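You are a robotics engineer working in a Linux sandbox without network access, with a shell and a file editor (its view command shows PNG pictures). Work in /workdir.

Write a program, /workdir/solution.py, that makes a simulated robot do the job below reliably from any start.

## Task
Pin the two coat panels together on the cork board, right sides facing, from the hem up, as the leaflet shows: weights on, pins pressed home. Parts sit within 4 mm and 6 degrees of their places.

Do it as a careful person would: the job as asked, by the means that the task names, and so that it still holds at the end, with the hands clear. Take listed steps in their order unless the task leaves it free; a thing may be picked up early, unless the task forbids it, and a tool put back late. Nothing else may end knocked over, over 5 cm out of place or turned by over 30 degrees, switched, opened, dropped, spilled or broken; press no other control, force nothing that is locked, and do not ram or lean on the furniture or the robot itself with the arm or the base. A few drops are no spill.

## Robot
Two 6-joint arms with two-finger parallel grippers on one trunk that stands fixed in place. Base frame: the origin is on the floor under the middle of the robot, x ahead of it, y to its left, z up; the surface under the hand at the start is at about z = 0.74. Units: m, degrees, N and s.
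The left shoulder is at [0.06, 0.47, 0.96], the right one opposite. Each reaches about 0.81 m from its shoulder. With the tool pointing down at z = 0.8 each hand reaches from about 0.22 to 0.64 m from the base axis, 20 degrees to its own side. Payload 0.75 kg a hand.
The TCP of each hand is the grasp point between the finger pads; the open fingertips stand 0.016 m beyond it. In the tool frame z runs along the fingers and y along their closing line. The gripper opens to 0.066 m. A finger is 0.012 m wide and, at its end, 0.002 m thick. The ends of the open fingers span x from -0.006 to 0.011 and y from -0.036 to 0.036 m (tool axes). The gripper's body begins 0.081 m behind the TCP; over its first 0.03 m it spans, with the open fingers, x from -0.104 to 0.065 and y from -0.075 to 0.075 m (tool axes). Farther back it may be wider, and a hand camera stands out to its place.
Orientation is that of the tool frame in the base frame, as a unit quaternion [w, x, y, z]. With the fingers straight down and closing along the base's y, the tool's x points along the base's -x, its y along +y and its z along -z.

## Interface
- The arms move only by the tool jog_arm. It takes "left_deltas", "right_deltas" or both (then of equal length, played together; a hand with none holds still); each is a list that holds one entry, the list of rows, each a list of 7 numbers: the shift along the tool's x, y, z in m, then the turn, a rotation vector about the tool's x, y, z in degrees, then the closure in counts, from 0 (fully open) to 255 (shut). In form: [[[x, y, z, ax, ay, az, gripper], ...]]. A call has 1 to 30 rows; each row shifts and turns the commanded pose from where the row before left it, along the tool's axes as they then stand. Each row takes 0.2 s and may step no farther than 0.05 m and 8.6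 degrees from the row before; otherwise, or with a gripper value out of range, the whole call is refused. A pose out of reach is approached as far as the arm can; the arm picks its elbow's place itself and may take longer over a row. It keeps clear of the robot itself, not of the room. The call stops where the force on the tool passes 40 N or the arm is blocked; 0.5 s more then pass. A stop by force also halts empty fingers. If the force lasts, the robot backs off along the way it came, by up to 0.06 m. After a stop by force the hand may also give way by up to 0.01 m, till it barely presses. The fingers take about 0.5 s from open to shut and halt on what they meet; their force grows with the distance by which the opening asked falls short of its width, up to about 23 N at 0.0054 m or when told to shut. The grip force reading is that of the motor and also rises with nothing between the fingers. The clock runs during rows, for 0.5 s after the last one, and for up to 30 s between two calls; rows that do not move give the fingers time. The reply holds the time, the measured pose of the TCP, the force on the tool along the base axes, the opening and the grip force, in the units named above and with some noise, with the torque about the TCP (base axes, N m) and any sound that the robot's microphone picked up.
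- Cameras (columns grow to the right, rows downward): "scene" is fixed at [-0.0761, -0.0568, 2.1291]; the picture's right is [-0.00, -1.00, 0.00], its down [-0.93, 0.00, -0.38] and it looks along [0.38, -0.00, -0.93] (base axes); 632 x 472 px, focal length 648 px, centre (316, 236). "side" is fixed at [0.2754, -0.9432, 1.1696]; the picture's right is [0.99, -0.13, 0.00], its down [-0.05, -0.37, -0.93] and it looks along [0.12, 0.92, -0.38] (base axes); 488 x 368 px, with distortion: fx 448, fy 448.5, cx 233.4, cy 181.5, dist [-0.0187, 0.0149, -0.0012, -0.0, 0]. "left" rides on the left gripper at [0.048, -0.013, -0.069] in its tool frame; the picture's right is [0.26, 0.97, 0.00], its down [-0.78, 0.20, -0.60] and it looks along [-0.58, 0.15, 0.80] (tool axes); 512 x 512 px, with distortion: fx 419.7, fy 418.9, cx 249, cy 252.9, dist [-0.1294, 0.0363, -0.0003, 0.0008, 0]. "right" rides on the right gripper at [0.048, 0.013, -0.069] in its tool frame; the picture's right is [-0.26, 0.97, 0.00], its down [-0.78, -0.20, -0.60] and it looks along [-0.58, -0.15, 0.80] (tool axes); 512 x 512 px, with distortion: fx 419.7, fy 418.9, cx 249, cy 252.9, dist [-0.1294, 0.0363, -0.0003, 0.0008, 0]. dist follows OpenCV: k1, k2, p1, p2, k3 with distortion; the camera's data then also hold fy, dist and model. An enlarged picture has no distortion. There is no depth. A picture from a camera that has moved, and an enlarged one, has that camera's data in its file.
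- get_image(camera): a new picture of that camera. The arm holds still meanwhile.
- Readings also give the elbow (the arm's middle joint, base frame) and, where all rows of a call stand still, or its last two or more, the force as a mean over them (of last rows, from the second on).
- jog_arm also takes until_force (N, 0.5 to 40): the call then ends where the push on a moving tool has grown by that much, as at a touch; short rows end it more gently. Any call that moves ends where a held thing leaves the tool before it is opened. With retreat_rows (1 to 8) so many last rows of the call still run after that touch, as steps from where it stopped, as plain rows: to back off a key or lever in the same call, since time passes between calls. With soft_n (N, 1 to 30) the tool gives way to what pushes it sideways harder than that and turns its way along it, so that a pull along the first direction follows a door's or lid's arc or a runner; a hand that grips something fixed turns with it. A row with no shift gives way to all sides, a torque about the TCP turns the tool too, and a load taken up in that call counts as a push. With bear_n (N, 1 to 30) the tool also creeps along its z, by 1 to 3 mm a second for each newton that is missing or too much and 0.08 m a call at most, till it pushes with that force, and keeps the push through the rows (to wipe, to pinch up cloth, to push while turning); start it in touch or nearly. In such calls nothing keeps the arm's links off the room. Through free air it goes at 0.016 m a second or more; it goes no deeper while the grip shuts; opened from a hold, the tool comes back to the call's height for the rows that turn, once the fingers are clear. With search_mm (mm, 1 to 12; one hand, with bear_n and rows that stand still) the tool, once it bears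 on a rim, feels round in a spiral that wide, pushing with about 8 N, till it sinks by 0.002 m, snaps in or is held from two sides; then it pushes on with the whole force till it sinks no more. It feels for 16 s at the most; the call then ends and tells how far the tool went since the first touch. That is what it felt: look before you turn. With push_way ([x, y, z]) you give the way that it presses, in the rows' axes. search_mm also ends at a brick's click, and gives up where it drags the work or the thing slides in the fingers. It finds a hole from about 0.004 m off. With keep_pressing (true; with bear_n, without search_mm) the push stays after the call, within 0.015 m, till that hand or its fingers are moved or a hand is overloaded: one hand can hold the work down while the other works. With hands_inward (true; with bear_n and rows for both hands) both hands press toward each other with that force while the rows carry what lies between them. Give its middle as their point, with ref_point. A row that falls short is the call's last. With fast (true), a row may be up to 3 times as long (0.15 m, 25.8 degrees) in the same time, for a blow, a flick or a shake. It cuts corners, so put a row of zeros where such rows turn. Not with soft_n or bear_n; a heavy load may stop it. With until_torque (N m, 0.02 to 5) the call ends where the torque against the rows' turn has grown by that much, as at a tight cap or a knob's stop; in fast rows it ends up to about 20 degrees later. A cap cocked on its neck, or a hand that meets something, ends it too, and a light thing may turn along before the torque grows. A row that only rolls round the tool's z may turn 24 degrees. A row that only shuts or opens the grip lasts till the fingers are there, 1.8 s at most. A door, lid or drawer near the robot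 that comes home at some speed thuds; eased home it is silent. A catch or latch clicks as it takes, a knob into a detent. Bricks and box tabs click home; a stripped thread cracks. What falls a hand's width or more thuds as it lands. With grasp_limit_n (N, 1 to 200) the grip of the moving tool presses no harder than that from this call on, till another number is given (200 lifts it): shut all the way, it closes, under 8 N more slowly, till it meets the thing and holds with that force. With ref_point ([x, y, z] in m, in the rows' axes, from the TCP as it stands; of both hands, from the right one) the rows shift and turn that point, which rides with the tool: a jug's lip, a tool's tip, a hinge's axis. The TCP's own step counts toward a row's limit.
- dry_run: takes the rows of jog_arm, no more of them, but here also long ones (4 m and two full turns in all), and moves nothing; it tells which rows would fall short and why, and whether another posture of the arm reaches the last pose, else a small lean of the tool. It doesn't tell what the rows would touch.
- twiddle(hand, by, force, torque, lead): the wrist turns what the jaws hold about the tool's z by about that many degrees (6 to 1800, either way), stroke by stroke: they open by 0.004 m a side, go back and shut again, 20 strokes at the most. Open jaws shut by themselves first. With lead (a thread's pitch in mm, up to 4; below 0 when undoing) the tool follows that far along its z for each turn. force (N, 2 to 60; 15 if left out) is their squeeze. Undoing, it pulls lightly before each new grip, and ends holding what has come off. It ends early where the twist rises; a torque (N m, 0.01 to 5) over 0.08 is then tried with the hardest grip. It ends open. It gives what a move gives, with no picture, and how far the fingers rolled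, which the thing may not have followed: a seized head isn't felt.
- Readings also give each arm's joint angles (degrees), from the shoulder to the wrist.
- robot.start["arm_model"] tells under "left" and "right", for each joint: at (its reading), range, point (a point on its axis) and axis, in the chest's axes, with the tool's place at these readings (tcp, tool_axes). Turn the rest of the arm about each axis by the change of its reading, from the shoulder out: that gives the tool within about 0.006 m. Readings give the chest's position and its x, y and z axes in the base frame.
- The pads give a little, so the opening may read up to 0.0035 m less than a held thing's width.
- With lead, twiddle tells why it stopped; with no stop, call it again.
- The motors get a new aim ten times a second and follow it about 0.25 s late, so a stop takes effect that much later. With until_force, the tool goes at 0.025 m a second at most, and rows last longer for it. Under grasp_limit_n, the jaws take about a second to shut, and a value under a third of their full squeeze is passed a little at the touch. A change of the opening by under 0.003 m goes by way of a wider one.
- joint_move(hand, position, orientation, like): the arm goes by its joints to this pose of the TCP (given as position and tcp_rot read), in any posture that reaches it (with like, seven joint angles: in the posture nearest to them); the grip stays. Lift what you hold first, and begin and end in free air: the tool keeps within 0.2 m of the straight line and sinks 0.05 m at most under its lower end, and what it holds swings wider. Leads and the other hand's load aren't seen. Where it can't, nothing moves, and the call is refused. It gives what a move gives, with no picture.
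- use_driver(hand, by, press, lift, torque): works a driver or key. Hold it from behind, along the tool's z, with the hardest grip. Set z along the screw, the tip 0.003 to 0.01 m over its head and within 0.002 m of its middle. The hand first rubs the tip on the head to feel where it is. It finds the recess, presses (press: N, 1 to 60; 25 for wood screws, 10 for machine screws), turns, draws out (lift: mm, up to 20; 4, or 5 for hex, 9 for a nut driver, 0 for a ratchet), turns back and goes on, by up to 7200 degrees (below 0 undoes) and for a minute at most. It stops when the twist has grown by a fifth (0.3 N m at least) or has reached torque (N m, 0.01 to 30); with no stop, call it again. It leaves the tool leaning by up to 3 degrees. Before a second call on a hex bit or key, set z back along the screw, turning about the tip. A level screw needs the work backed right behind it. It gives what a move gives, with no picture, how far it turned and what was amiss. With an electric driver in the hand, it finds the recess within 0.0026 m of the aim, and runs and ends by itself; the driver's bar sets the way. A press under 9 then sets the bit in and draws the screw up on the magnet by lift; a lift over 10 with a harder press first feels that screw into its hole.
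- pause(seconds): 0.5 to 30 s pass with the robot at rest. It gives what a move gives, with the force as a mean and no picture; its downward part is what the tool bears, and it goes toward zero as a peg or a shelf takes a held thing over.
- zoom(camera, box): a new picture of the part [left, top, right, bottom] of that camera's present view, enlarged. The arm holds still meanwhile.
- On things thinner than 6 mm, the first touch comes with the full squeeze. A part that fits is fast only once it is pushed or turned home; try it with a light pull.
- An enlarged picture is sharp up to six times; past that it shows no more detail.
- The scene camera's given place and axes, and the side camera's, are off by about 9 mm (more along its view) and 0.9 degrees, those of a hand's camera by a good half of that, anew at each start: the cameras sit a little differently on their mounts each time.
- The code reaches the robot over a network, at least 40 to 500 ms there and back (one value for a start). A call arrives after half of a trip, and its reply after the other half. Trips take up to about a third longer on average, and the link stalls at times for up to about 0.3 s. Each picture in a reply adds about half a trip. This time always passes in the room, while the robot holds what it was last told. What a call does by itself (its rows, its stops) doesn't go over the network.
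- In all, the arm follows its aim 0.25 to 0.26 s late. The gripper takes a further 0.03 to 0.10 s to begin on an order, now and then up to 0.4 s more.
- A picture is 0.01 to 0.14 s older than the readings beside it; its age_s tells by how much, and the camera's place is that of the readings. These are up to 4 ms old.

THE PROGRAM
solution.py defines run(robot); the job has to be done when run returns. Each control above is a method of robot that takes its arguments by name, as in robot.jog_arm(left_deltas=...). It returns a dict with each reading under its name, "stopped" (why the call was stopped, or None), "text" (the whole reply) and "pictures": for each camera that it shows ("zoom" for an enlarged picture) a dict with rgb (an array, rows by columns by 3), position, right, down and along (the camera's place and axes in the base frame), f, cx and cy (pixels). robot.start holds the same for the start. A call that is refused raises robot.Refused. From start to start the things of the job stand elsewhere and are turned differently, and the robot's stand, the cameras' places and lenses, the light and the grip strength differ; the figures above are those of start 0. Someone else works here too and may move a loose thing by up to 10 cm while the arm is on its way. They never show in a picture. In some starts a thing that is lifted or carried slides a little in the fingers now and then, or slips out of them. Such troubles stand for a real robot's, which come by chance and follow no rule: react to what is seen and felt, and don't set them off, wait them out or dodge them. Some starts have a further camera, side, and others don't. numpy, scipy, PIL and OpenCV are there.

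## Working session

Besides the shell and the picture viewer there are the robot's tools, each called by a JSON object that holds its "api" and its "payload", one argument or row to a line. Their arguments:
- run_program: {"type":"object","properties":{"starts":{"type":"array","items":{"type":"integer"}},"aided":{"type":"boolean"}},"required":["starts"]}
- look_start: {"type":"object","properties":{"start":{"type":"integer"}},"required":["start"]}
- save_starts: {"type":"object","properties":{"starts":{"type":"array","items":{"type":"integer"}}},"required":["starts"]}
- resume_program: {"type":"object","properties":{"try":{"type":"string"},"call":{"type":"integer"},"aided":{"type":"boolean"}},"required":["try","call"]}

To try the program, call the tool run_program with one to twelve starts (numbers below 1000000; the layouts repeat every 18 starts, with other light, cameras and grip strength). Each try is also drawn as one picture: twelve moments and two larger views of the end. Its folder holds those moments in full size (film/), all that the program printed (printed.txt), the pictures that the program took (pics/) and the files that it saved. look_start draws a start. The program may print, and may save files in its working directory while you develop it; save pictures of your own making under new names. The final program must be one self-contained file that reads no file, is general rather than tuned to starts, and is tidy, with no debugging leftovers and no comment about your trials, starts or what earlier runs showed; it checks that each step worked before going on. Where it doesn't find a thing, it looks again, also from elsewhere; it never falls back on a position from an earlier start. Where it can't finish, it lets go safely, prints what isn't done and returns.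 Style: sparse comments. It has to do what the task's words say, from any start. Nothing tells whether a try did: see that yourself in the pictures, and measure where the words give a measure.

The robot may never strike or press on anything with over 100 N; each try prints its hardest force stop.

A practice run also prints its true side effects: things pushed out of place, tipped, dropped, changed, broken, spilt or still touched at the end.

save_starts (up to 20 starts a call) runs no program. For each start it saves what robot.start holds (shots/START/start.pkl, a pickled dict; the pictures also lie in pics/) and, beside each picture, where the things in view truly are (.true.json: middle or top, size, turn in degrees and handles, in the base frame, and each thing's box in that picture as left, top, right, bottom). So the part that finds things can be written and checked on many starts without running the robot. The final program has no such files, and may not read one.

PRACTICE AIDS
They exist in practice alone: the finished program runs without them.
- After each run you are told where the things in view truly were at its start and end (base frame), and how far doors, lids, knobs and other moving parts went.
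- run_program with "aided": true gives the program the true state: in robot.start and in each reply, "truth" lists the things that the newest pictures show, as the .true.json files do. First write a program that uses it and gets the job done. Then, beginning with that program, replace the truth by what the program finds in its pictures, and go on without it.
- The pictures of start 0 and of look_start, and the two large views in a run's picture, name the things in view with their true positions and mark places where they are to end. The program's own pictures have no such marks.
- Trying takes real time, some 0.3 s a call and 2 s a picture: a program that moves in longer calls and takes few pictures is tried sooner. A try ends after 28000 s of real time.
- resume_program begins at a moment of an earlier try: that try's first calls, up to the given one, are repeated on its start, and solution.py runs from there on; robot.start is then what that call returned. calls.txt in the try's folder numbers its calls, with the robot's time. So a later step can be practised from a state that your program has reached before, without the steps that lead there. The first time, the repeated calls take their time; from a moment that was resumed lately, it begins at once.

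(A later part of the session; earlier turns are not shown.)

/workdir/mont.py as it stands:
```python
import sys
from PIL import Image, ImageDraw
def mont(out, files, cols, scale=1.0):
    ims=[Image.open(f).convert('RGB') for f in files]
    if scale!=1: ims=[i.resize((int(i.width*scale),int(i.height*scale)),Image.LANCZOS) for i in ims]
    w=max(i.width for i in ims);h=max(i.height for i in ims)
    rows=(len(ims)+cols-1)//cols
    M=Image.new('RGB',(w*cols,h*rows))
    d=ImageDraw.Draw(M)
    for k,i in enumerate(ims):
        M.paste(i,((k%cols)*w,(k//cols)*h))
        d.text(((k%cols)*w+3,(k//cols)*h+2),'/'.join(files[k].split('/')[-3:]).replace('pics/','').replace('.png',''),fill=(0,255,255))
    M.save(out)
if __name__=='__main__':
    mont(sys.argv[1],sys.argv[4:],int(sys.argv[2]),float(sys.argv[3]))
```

View /workdir/tmp/a.png

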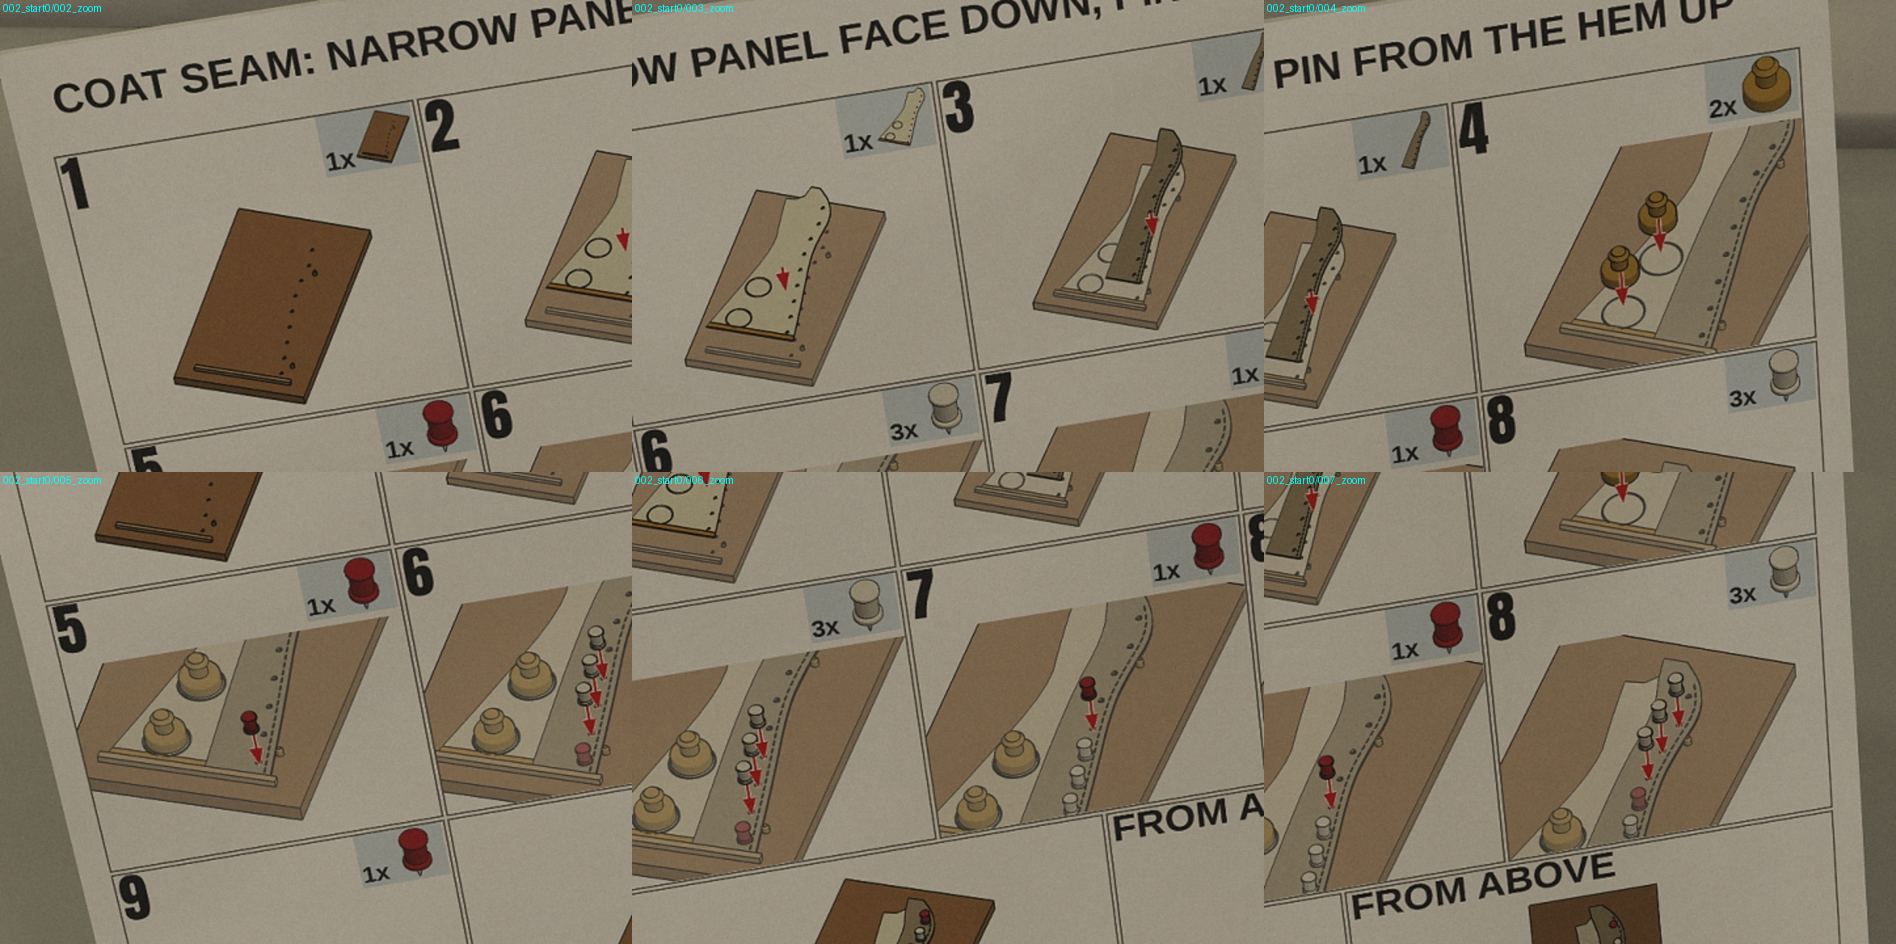

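View /workdir/tmp/b.png

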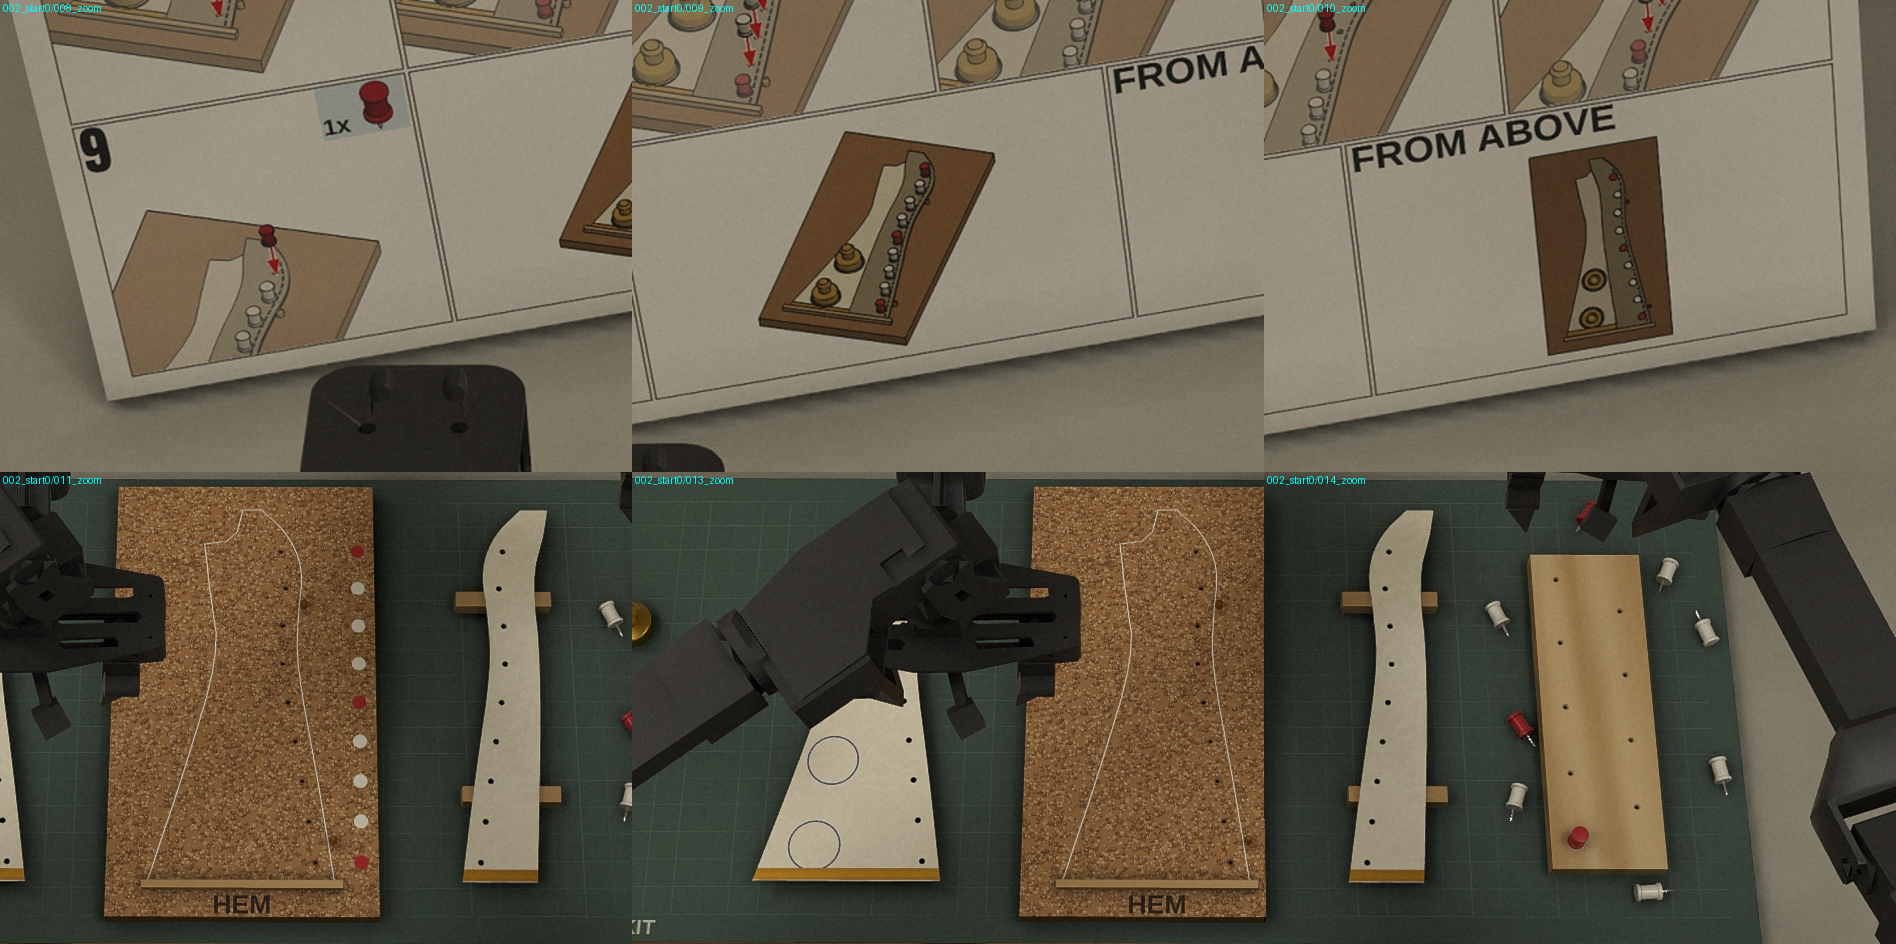

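```bash
cd /workdir; python3 mont.py tmp/a.png 3 1 shots/{1,2,3,4,5,6,7,8,9}/pics/000_scene.png;  python3 mont.py tmp/b.png 3 1 shots/{10,11,12,13,14,15,16,17,0}/pics/000_scene.png
python3 - <<'E'
import pickle,json
for s in range(18):
    d=pickle.load(open(f'shots/{s}/start.pkl','rb'))
    T=json.load(open(f'shots/{s}/pics/000_scene.true.json'))['things']
    print(s,list(d['pictures']), d['chest position'], d['left_position'],d['right_position'], d['pictures']['scene']['position'], d['pictures']['scene']['f'],d['pictures']['scene']['rgb'].shape)
    for t in T:
        if t['name']!='push pin': print('   ',t['name'],t['centre'],t['yaw'],t['tilt'], end=';')
    print('\n    pins tilt',[t['tilt'] for t in T if t['name']=='push pin'])
E
```

```text
0 ['scene', 'right', 'left', 'side'] [0.0001, -0.0001, 0.96] [0.3461, 0.0747, 1.0284] [0.4707, -0.3234, 1.0028] [-0.0761 -0.0568  2.1291] 648.4 (472, 632, 3)
    trial side panel [0.443, 0.176, 0.764] -90.0 0;    trial front panel [0.443, -0.229, 0.764] 90.0 180;    brass cloth weight [0.392, 0.411, 0.762] 128.0 30;    brass cloth weight [0.496, 0.348, 0.765] -176.0 0;    pinning board [0.44, -0.04, 0.761] -90.0 0;    seam kit board [0.44, -0.04, 0.752] -90.0 0;
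    pins tilt [0, 90, 90, 90, 90, 90, 90, 90, 90]
1 ['scene', 'right', 'left', 'side'] [-0.0001, -0.0002, 0.9602] [0.3749, 0.1845, 1.0062] [0.3205, -0.7238, 1.0419] [0.2738 0.2091 1.9414] 542.3 (472, 632, 3)
    trial side panel [0.543, 0.276, 0.764] -90.0 0;    trial front panel [0.543, -0.129, 0.764] 90.0 180;    brass cloth weight [0.504, 0.384, 0.765] 87.0 0;    brass cloth weight [0.642, 0.473, 0.765] -106.0 0;    pinning board [0.54, 0.06, 0.761] -90.0 0;    seam kit board [0.54, 0.06, 0.752] -90.0 0;
    pins tilt [10, 90, 0, 90, 0, 90, 6, 90, 90]
2 ['scene', 'right', 'left', 'side'] [-0.0, -0.0001, 0.96] [0.3458, 0.0772, 1.03] [0.3871, -0.2615, 0.9841] [0.4839 0.2759 1.7469] 432.1 (472, 632, 3)
    trial side panel [0.443, 0.226, 0.764] -90.0 0;    trial front panel [0.443, -0.179, 0.764] 90.0 180;    brass cloth weight [0.277, 0.347, 0.765] -121.0 0;    brass cloth weight [0.488, 0.335, 0.765] 14.0 0;    pinning board [0.44, 0.01, 0.761] -90.0 0;    seam kit board [0.44, 0.01, 0.752] -90.0 0;
    pins tilt [90, 90, 90, 90, 90, 90, 90, 90, 90]
3 ['scene', 'right', 'left', 'side'] [0.0001, 0.0001, 0.9599] [0.2626, 0.1247, 1.0732] [0.4211, -0.2265, 0.9862] [ 0.7804 -0.1101  1.8177] 499.6 (472, 632, 3)
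    trial side panel [0.543, 0.226, 0.764] -90.0 0;    trial front panel [0.543, -0.179, 0.764] 90.0 180;    brass cloth weight [0.495, 0.41, 0.765] -112.0 0;    brass cloth weight [0.568, 0.44, 0.765] 150.0 0;    seam kit board [0.54, 0.01, 0.752] -90.0 0;    pinning board [0.54, 0.01, 0.761] -90.0 0;
    pins tilt [90, 0, 90, 4, 90, 0, 0, 90, 90]
4 ['scene', 'right', 'left', 'side'] [-0.0, -0.0002, 0.9601] [0.3439, 0.0827, 0.9837] [0.3029, -0.1837, 1.0786] [ 0.0529 -0.4117  2.0965] 609.8 (472, 632, 3)
    trial side panel [0.443, 0.176, 0.764] -90.0 0;    trial front panel [0.443, -0.229, 0.764] 90.0 180;    brass cloth weight [0.326, 0.38, 0.765] -171.0 0;    brass cloth weight [0.514, 0.362, 0.765] -71.0 0;    pinning board [0.44, -0.04, 0.761] -90.0 0;    seam kit board [0.44, -0.04, 0.752] -90.0 0;
    pins tilt [90, 90, 90, 90, 90, 90, 90, 90, 90]
5 ['scene', 'right', 'left', 'side'] [0.0001, 0.0, 0.9599] [0.3323, 0.1233, 1.0528] [0.449, -0.2841, 1.0022] [0.2614 0.2347 1.8206] 496.5 (472, 632, 3)
    trial side panel [0.543, 0.226, 0.764] -90.0 0;    trial front panel [0.543, -0.179, 0.764] 90.0 180;    brass cloth weight [0.451, 0.337, 0.765] 60.0 0;    brass cloth weight [0.623, 0.464, 0.761] -56.0 22;    seam kit board [0.54, 0.01, 0.752] -90.0 0;    pinning board [0.54, 0.01, 0.761] -90.0 0;
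    pins tilt [90, 90, 90, 90, 0, 90, 0, 90, 90]
6 ['scene', 'right', 'left', 'side'] [0.0002, 0.0001, 0.96] [0.3464, 0.075, 1.0362] [0.3656, -0.2027, 1.0199] [ 0.2758 -0.1712  1.8243] 473.0 (472, 632, 3)
    trial side panel [0.493, 0.176, 0.764] -90.0 0;    trial front panel [0.493, -0.229, 0.764] 90.0 180;    brass cloth weight [0.426, 0.389, 0.765] 63.0 0;    brass cloth weight [0.594, 0.317, 0.765] 23.0 0;    seam kit board [0.49, -0.04, 0.752] -90.0 0;    pinning board [0.49, -0.04, 0.761] -90.0 0;
    pins tilt [90, 90, 0, 90, 0, 0, 0, 90, 90]
7 ['scene', 'right', 'left', 'side'] [-0.0001, 0.0002, 0.96] [0.3751, 0.1859, 0.9859] [0.3599, -0.213, 1.0303] [ 0.6107 -0.4087  2.149 ] 648.4 (472, 632, 3)
    trial side panel [0.443, 0.276, 0.764] -90.0 0;    trial front panel [0.443, -0.129, 0.764] 90.0 180;    brass cloth weight [0.394, 0.472, 0.765] 33.0 0;    brass cloth weight [0.559, 0.413, 0.765] -83.0 0;    pinning board [0.44, 0.06, 0.761] -90.0 0;    seam kit board [0.44, 0.06, 0.752] -90.0 0;    seam leaflet [0.798, 0.144, 0.873] -74.0 0;
    pins tilt [90, 90, 90, 90, 0, 90, 0, 90, 90]
8 ['scene', 'right', 'left', 'side'] [0.0, 0.0, 0.96] [0.3339, 0.1186, 1.0099] [0.3703, -0.1945, 1.0178] [ 0.2714 -0.4033  2.1396] 523.1 (472, 632, 3)
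    trial side panel [0.493, 0.226, 0.764] -90.0 0;    trial front panel [0.493, -0.179, 0.764] 90.0 180;    brass cloth weight [0.401, 0.347, 0.765] 125.0 0;    brass cloth weight [0.513, 0.385, 0.765] 86.0 0;    pinning board [0.49, 0.01, 0.761] -90.0 0;    seam kit board [0.49, 0.01, 0.752] -90.0 0;
    pins tilt [90, 90, 90, 90, 90, 90, 90, 90, 90]
9 ['scene', 'right', 'left', 'side'] [-0.0001, 0.0002, 0.9599] [0.2773, 0.0862, 1.0833] [0.3675, -0.2001, 1.0223] [0.6387 0.1734 1.8002] 437.0 (472, 632, 3)
    trial side panel [0.493, 0.226, 0.764] -90.0 0;    trial front panel [0.493, -0.179, 0.764] 90.0 180;    brass cloth weight [0.373, 0.416, 0.765] 146.0 0;    brass cloth weight [0.55, 0.362, 0.765] 50.0 0;    seam kit board [0.49, 0.01, 0.752] -90.0 0;    pinning board [0.49, 0.01, 0.761] -90.0 0;
    pins tilt [90, 90, 90, 90, 90, 0, 0, 90, 90]
10 ['scene', 'right', 'left', 'side'] [0.0, 0.0, 0.96] [0.3485, 0.0625, 0.9624] [0.4089, -0.2862, 1.0009] [ 0.7156 -0.5173  2.1474] 648.4 (472, 632, 3)
    trial side panel [0.493, 0.176, 0.764] -90.0 0;    trial front panel [0.493, -0.229, 0.764] 90.0 180;    brass cloth weight [0.451, 0.377, 0.765] 78.0 0;    brass cloth weight [0.575, 0.283, 0.765] -176.0 0;    pinning board [0.49, -0.04, 0.761] -90.0 0;    seam kit board [0.49, -0.04, 0.752] -90.0 0;
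    pins tilt [90, 90, 90, 90, 0, 180, 0, 90, 90]
11 ['scene', 'right', 'left', 'side'] [-0.0002, -0.0001, 0.96] [0.4389, 0.2507, 0.9847] [0.2777, -0.0824, 1.0831] [ 0.2666 -0.061   1.8225] 446.5 (472, 632, 3)
    trial side panel [0.543, 0.276, 0.764] -90.0 0;    trial front panel [0.543, -0.129, 0.764] 90.0 180;    brass cloth weight [0.43, 0.411, 0.765] -96.0 0;    brass cloth weight [0.595, 0.515, 0.761] 50.0 21;    pinning board [0.54, 0.06, 0.761] -90.0 0;    seam kit board [0.54, 0.06, 0.752] -90.0 0;
    pins tilt [90, 90, 90, 0, 90, 90, 90, 90, 90]
12 ['scene', 'right', 'left', 'side'] [0.0, 0.0, 0.9601] [0.348, 0.0648, 1.0293] [0.3511, -0.2815, 1.0931] [0.6054 0.0771 1.8536] 526.1 (472, 632, 3)
    trial side panel [0.443, 0.176, 0.764] -90.0 0;    trial front panel [0.443, -0.229, 0.764] 90.0 180;    brass cloth weight [0.369, 0.411, 0.762] -138.0 29;    brass cloth weight [0.479, 0.418, 0.76] 115.0 18;    pinning board [0.44, -0.04, 0.761] -90.0 0;    seam kit board [0.44, -0.04, 0.752] -90.0 0;
    pins tilt [90, 90, 90, 0, 90, 0, 90, 90, 90]
13 ['scene', 'right', 'left', 'side'] [-0.0, 0.0001, 0.96] [0.2805, 0.0759, 1.0633] [0.3695, -0.1964, 0.9945] [0.2342 0.2142 1.7902] 449.5 (472, 632, 3)
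    trial side panel [0.443, 0.276, 0.764] -90.0 0;    trial front panel [0.443, -0.129, 0.764] 90.0 180;    brass cloth weight [0.409, 0.445, 0.765] 49.0 0;    brass cloth weight [0.543, 0.395, 0.765] -60.0 0;    seam kit board [0.44, 0.06, 0.752] -90.0 0;    pinning board [0.44, 0.06, 0.761] -90.0 0;
    pins tilt [90, 90, 0, 90, 90, 90, 0, 90, 90]
14 ['scene', 'right', 'left', 'side'] [0.0, -0.0002, 0.9602] [0.3193, 0.1522, 1.0485] [0.3182, -0.1555, 1.0451] [ 0.5684 -0.019   1.8637] 503.7 (472, 632, 3)
    trial side panel [0.443, 0.276, 0.764] -90.0 0;    trial front panel [0.443, -0.129, 0.764] 90.0 180;    brass cloth weight [0.388, 0.458, 0.765] 127.0 0;    brass cloth weight [0.459, 0.457, 0.765] -79.0 0;    pinning board [0.44, 0.06, 0.761] -90.0 0;    seam kit board [0.44, 0.06, 0.752] -90.0 0;
    pins tilt [90, 90, 0, 90, 90, 90, 3, 90, 90]
15 ['scene', 'right', 'left', 'side'] [0.0, -0.0, 0.96] [0.3501, 0.0547, 0.9988] [0.3217, -0.3057, 1.0896] [0.5895 0.2179 2.1355] 585.1 (472, 632, 3)
    trial side panel [0.443, 0.126, 0.764] -90.0 0;    trial front panel [0.443, -0.279, 0.764] 90.0 180;    brass cloth weight [0.358, 0.28, 0.765] 141.0 0;    brass cloth weight [0.54, 0.251, 0.765] 17.0 0;    pinning board [0.44, -0.09, 0.761] -90.0 0;    seam kit board [0.44, -0.09, 0.752] -90.0 0;
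    pins tilt [90, 0, 0, 90, 90, 0, 90, 90, 90]
16 ['scene', 'right', 'left', 'side'] [0.0001, 0.0001, 0.9599] [0.3467, 0.073, 1.0179] [0.3126, -0.1666, 1.0834] [ 0.2416 -0.3486  2.1275] 562.3 (472, 632, 3)
    trial side panel [0.543, 0.226, 0.764] -90.0 0;    trial front panel [0.543, -0.179, 0.764] 90.0 180;    brass cloth weight [0.391, 0.38, 0.765] 33.0 0;    brass cloth weight [0.585, 0.411, 0.765] -94.0 0;    pinning board [0.54, 0.01, 0.761] -90.0 0;    seam kit board [0.54, 0.01, 0.752] -90.0 0;
    pins tilt [90, 90, 0, 90, 0, 90, 0, 90, 90]
17 ['scene', 'right', 'left', 'side'] [0.0, 0.0001, 0.9601] [0.3168, 0.1587, 1.0789] [0.4269, -0.2428, 0.9972] [-0.0278  0.2758  2.1449] 648.4 (472, 632, 3)
    trial side panel [0.443, 0.276, 0.764] -90.0 0;    trial front panel [0.443, -0.129, 0.764] 90.0 180;    brass cloth weight [0.381, 0.512, 0.761] -91.0 27;    brass cloth weight [0.518, 0.386, 0.765] 139.0 0;    pinning board [0.44, 0.06, 0.761] -90.0 0;    seam kit board [0.44, 0.06, 0.752] -90.0 0;
    pins tilt [90, 90, 90, 90, 6, 90, 0, 90, 90]
```

View /workdir/tmp/a.png

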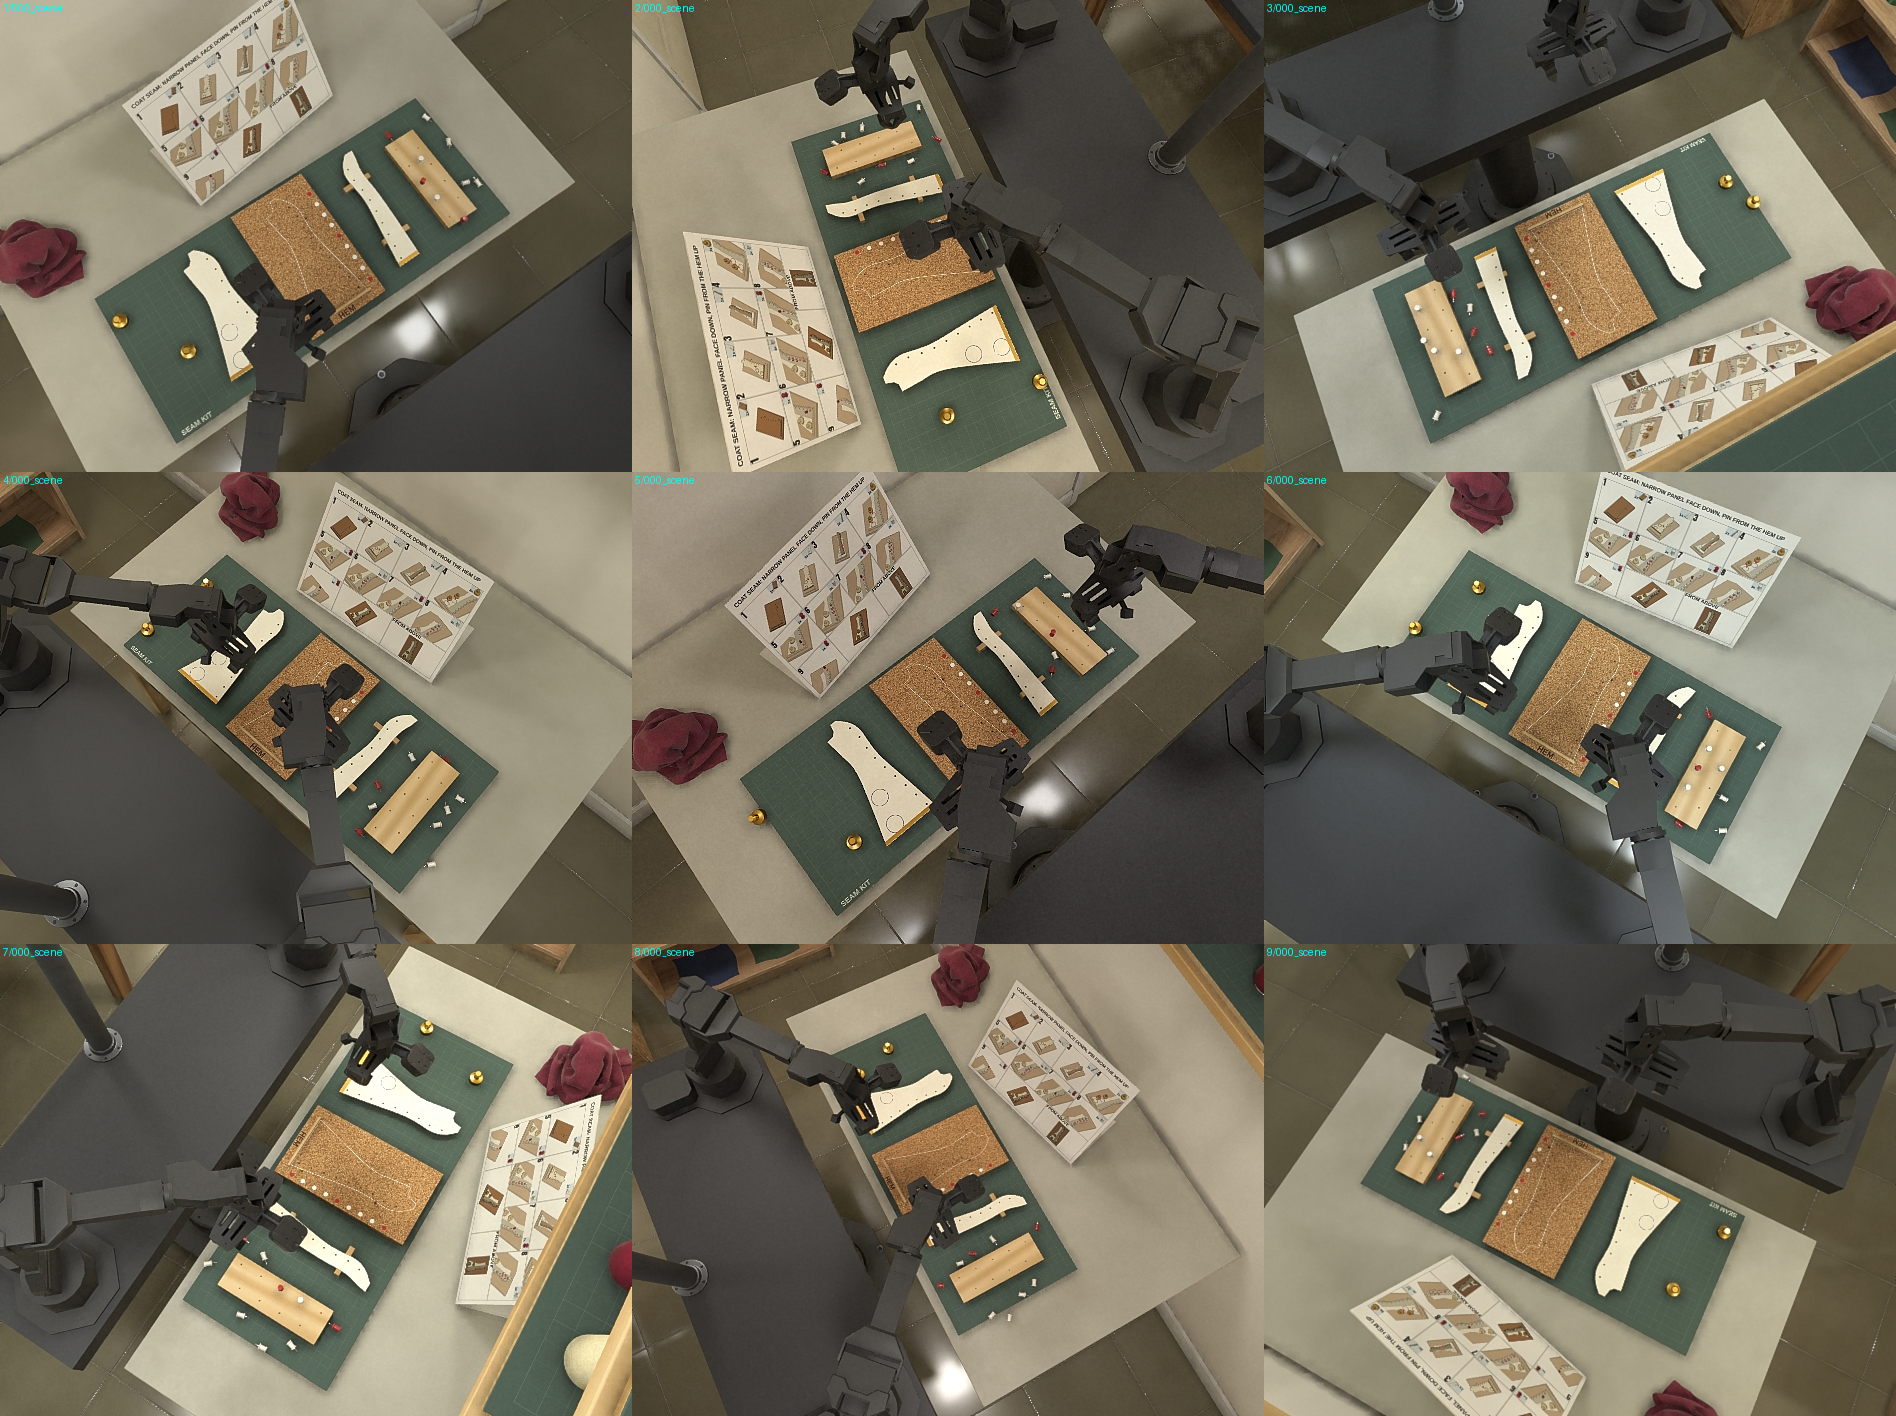

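View /workdir/tmp/b.png

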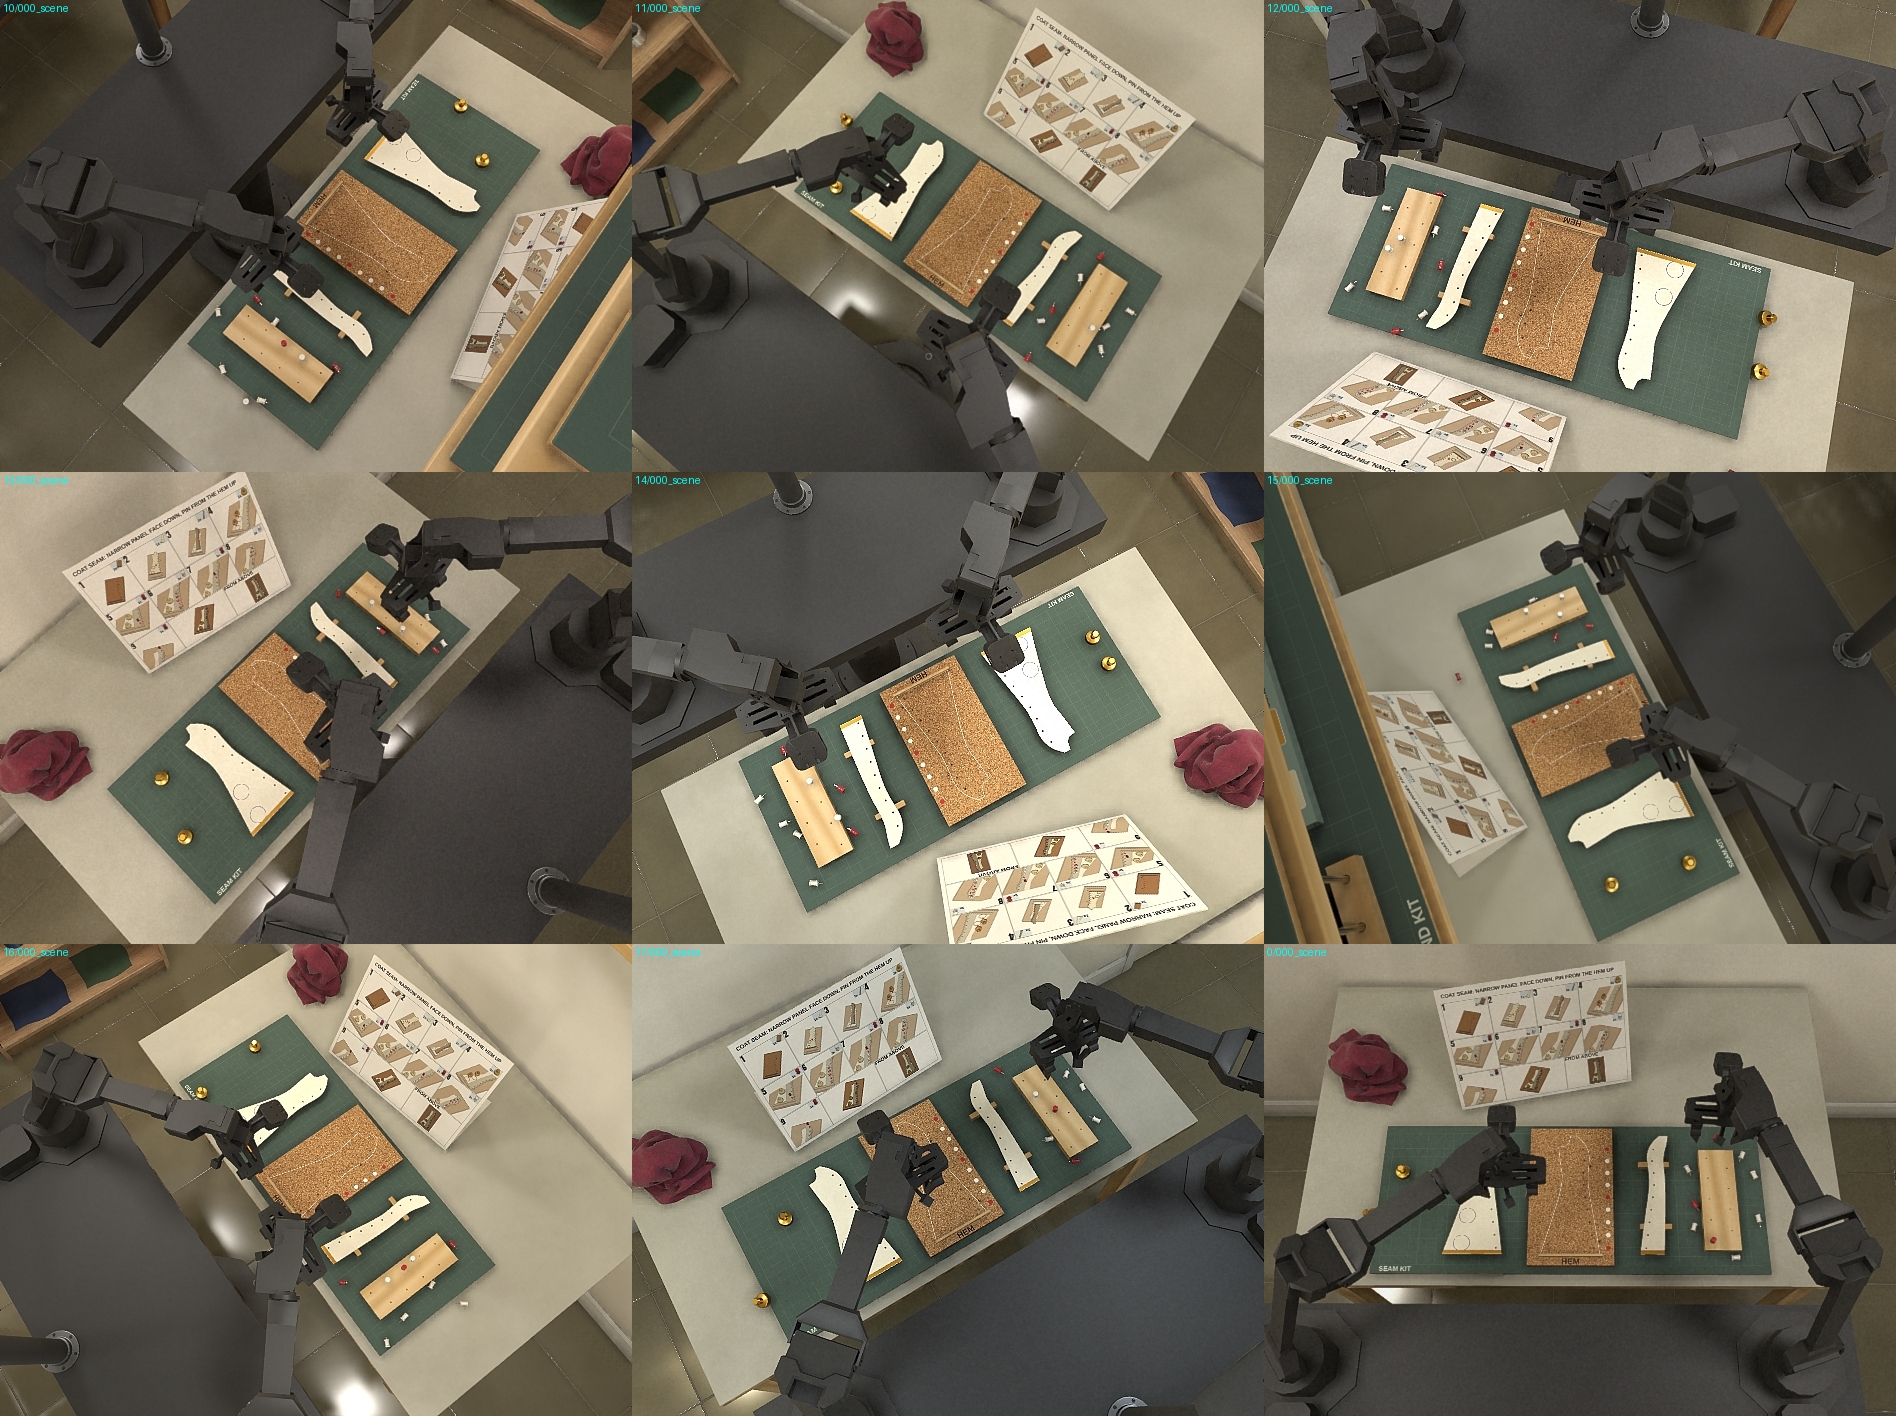

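{"api": "save_starts", "payload": {
  "starts": [18,19,28,100,101,102,1003]
}}

```text
shots/18: start.pkl, pics/000_scene.true.json, pics/000_right.true.json, pics/000_left.true.json, pics/000_side.true.json
shots/19: start.pkl, pics/000_scene.true.json, pics/000_right.true.json, pics/000_left.true.json, pics/000_side.true.json
shots/28: start.pkl, pics/000_scene.true.json, pics/000_right.true.json, pics/000_left.true.json, pics/000_side.true.json
shots/100: start.pkl, pics/000_scene.true.json, pics/000_right.true.json, pics/000_left.true.json, pics/000_side.true.json
shots/101: start.pkl, pics/000_scene.true.json, pics/000_right.true.json, pics/000_left.true.json, pics/000_side.true.json
shots/102: start.pkl, pics/000_scene.true.json, pics/000_right.true.json, pics/000_left.true.json, pics/000_side.true.json
shots/1003: start.pkl, pics/000_scene.true.json, pics/000_right.true.json, pics/000_left.true.json, pics/000_side.true.json
```

```bash
cd /workdir; python3 - <<'E'
import pickle,json,os
import numpy as np
for s in list(range(20))+[28,100,101,102,1003]:
    d=pickle.load(open(f'shots/{s}/start.pkl','rb'))
    T=json.load(open(f'shots/{s}/pics/000_scene.true.json'))['things']
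    b=[t for t in T if t['name']=='pinning board'][0]['centre']
    print(s,s%18,b[:2],'side' in d['pictures'], d['pictures']['right']['f'],' '.join('(%d,%d,%d y%d t%d)'%(round((t['centre'][0]-b[0])*1000),round((t['centre'][1]-b[1])*1000),t['centre'][2]*1000-740+.5,t['yaw'],t['tilt']) for t in T if t['name']=='push pin'))
E
python3 -c "import mujoco" ; python3 -c "import matplotlib; print('mpl')"; python3 -c "import cv2,scipy,numpy,sys;print(cv2.__version__,scipy.__version__,numpy.__version__,sys.version)"
```

```text
0 0 [0.44, -0.04] True 419.7 (-110,-313,28 y-90 t0) (-143,-368,14 y-176 t90) (-80,-274,14 y72 t90) (-59,-423,14 y99 t90) (-25,-284,14 y121 t90) (58,-421,14 y-70 t90) (61,-272,14 y114 t90) (97,-396,14 y64 t90) (144,-340,14 y54 t90)
1 1 [0.54, 0.06] True 419.7 (-133,-333,28 y72 t10) (-76,-423,14 y-92 t90) (-60,-313,28 y-90 t0) (-62,-394,14 y-19 t90) (-10,-313,28 y-90 t0) (34,-428,14 y61 t90) (36,-342,29 y73 t6) (115,-428,14 y104 t90) (127,-323,14 y-91 t90)
2 2 [0.44, 0.01] True 419.7 (-175,-307,14 y-143 t90) (-163,-406,14 y-15 t90) (-95,-270,14 y96 t90) (-6,-411,14 y159 t90) (-14,-286,14 y-99 t90) (49,-398,15 y-17 t90) (41,-262,14 y114 t90) (77,-391,14 y-147 t90) (124,-322,14 y-144 t90)
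3 3 [0.54, 0.01] True 419.7 (-81,-283,14 y-109 t90) (-85,-358,28 y-90 t0) (-35,-262,14 y-113 t90) (-14,-371,28 y-107 t4) (15,-276,14 y-137 t90) (15,-358,28 y-90 t0) (40,-313,28 y-90 t0) (138,-410,14 y-138 t90) (58,-258,14 y92 t90)
4 4 [0.44, -0.04] True 419.7 (-140,-297,15 y174 t90) (-91,-449,5 y56 t90) (-73,-279,15 y-115 t90) (-17,-406,15 y52 t90) (-34,-260,15 y154 t90) (31,-401,15 y-33 t90) (73,-266,15 y-25 t90) (68,-416,15 y-172 t90) (117,-327,14 y2 t90)
5 5 [0.54, 0.01] True 419.7 (-77,-251,14 y39 t90) (-128,-396,14 y172 t90) (-47,-287,14 y-108 t90) (-54,-396,14 y-23 t90) (-10,-313,28 y-90 t0) (51,-415,14 y-34 t90) (94,-298,29 y117 t0) (119,-417,14 y-26 t90) (127,-259,14 y-166 t90)
6 6 [0.49, -0.04] True 419.7 (-138,-332,15 y-5 t90) (-104,-423,14 y32 t90) (-60,-313,28 y-90 t0) (-37,-392,14 y0 t90) (-10,-313,28 y-90 t0) (15,-358,28 y-90 t0) (40,-313,28 y-90 t0) (116,-418,14 y-107 t90) (120,-275,14 y-44 t90)
7 7 [0.44, 0.06] True 419.7 (-136,-262,14 y-95 t90) (-171,-344,14 y-48 t90) (-76,-275,14 y-128 t90) (-48,-401,14 y105 t90) (-10,-312,28 y-90 t0) (17,-436,14 y95 t90) (40,-312,28 y-90 t0) (76,-401,14 y76 t90) (127,-320,14 y90 t90)
8 8 [0.49, 0.01] True 419.7 (-157,-310,14 y-126 t90) (-86,-438,14 y109 t90) (-85,-281,14 y-98 t90) (-39,-459,5 y141 t90) (-44,-276,14 y-120 t90) (19,-430,14 y-126 t90) (19,-270,15 y-169 t90) (55,-420,14 y146 t90) (144,-288,14 y-39 t90)
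9 9 [0.49, 0.01] True 419.7 (-112,-264,15 y-143 t90) (-186,-350,5 y171 t90) (-68,-251,15 y131 t90) (-25,-392,15 y-54 t90) (-38,-280,15 y61 t90) (15,-358,28 y-90 t0) (40,-313,28 y-90 t0) (46,-388,15 y115 t90) (70,-269,15 y78 t90)
10 10 [0.49, -0.04] True 419.7 (-117,-272,14 y-102 t90) (-174,-343,14 y-131 t90) (-56,-292,23 y180 t90) (-85,-432,14 y60 t90) (-10,-313,28 y-90 t0) (2,-455,14 y-1 t180) (40,-313,28 y-90 t0) (31,-431,15 y-69 t90) (112,-284,14 y-108 t90)
11 11 [0.54, 0.06] True 419.7 (-172,-277,14 y-88 t90) (-64,-408,14 y131 t90) (-84,-259,14 y-137 t90) (-35,-358,28 y-90 t0) (-44,-263,14 y-72 t90) (-13,-385,14 y63 t90) (52,-281,14 y121 t90) (56,-421,14 y-176 t90) (135,-291,14 y-91 t90)
12 12 [0.44, -0.04] True 419.7 (-138,-299,14 y5 t90) (-74,-400,15 y6 t90) (-51,-284,14 y-89 t90) (-14,-340,29 y-116 t0) (10,-246,14 y96 t90) (15,-358,28 y-90 t0) (129,-246,14 y-123 t90) (110,-412,14 y63 t90) (170,-279,15 y25 t90)
13 13 [0.44, 0.06] True 419.7 (-148,-335,14 y-90 t90) (-161,-361,14 y75 t90) (-60,-313,28 y-90 t0) (-78,-389,15 y-120 t90) (-19,-283,14 y-87 t90) (-2,-441,14 y-118 t90) (40,-313,28 y-90 t0) (36,-409,14 y96 t90) (126,-287,14 y-140 t90)
14 14 [0.44, 0.06] True 419.7 (-147,-340,14 y90 t90) (-82,-426,14 y18 t90) (-60,-313,28 y-90 t0) (-8,-400,14 y-6 t90) (-22,-268,14 y119 t90) (31,-385,14 y-58 t90) (37,-294,28 y-79 t3) (135,-395,15 y-30 t90) (75,-283,14 y119 t90)
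15 15 [0.44, -0.09] True 419.7 (-124,-257,15 y59 t90) (-85,-358,28 y-90 t0) (-60,-313,28 y-90 t0) (-18,-389,15 y92 t90) (-25,-265,15 y-40 t90) (15,-358,28 y-90 t0) (133,-315,15 y66 t90) (125,-355,15 y-126 t90) (240,-270,6 y-1 t90)
16 16 [0.54, 0.01] True 419.7 (-143,-257,14 y-129 t90) (-146,-421,14 y-29 t90) (-60,-313,28 y-90 t0) (-84,-405,14 y100 t90) (-10,-313,28 y-90 t0) (26,-382,14 y-66 t90) (19,-308,29 y116 t0) (53,-461,5 y-125 t90) (126,-343,14 y-173 t90)
17 17 [0.44, 0.06] True 419.7 (-139,-299,14 y-26 t90) (-77,-404,14 y-60 t90) (-63,-279,14 y-16 t90) (10,-430,14 y-102 t90) (-14,-333,28 y17 t6) (57,-418,14 y-143 t90) (40,-313,28 y-90 t0) (126,-423,14 y-37 t90) (144,-283,14 y111 t90)
18 0 [0.44, -0.04] True 419.7 (-110,-313,28 y-90 t0) (-143,-368,14 y-176 t90) (-80,-274,14 y72 t90) (-59,-423,14 y99 t90) (-25,-284,14 y121 t90) (57,-421,14 y-70 t90) (61,-272,14 y114 t90) (97,-396,14 y64 t90) (144,-340,14 y54 t90)
19 1 [0.54, 0.06] True 419.7 (-133,-333,28 y72 t10) (-76,-423,14 y-92 t90) (-60,-313,28 y-90 t0) (-62,-394,14 y-19 t90) (-10,-313,28 y-90 t0) (34,-428,14 y61 t90) (36,-342,29 y73 t6) (115,-428,14 y104 t90) (127,-323,14 y-91 t90)
28 10 [0.49, -0.04] True 419.7 (-117,-272,14 y-102 t90) (-174,-343,14 y-131 t90) (-56,-292,23 y-180 t90) (-85,-432,14 y60 t90) (-10,-313,28 y-90 t0) (2,-454,14 y-1 t180) (40,-313,28 y-90 t0) (31,-431,15 y-69 t90) (112,-284,14 y-108 t90)
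100 10 [0.49, -0.04] True 419.7 (-117,-272,14 y-102 t90) (-174,-343,14 y-131 t90) (-56,-292,23 y-180 t90) (-85,-432,14 y60 t90) (-10,-313,28 y-90 t0) (2,-454,14 y-1 t180) (40,-313,28 y-90 t0) (31,-431,15 y-69 t90) (112,-284,14 y-108 t90)
101 11 [0.54, 0.06] True 419.7 (-172,-277,14 y-88 t90) (-64,-408,14 y131 t90) (-84,-259,14 y-137 t90) (-35,-358,28 y-90 t0) (-44,-263,14 y-72 t90) (-13,-385,14 y63 t90) (52,-281,14 y121 t90) (56,-421,14 y-176 t90) (135,-291,14 y-91 t90)
102 12 [0.44, -0.04] True 419.7 (-138,-299,14 y5 t90) (-74,-400,15 y6 t90) (-51,-284,14 y-89 t90) (-14,-340,29 y-116 t0) (10,-246,14 y96 t90) (15,-358,28 y-90 t0) (129,-246,14 y-123 t90) (110,-412,14 y63 t90) (170,-279,15 y25 t90)
1003 13 [0.44, 0.06] True 419.7 (-148,-335,14 y-90 t90) (-161,-361,14 y75 t90) (-60,-313,28 y-90 t0) (-78,-389,15 y-120 t90) (-19,-283,14 y-87 t90) (-2,-441,14 y-118 t90) (40,-313,28 y-90 t0) (36,-409,14 y96 t90) (126,-287,14 y-140 t90)
4.12.0 1.16.1 2.3.5 3.13.15 (main, Aug  5 2026, 12:25:43) [GCC 15.3.0]Traceback (most recent call last):
  File "<string>", line 1, in <module>
    import matplotlib; print('mpl')
    ^^^^^^^^^^^^^^^^^
ModuleNotFoundError: No module named 'matplotlib'
```

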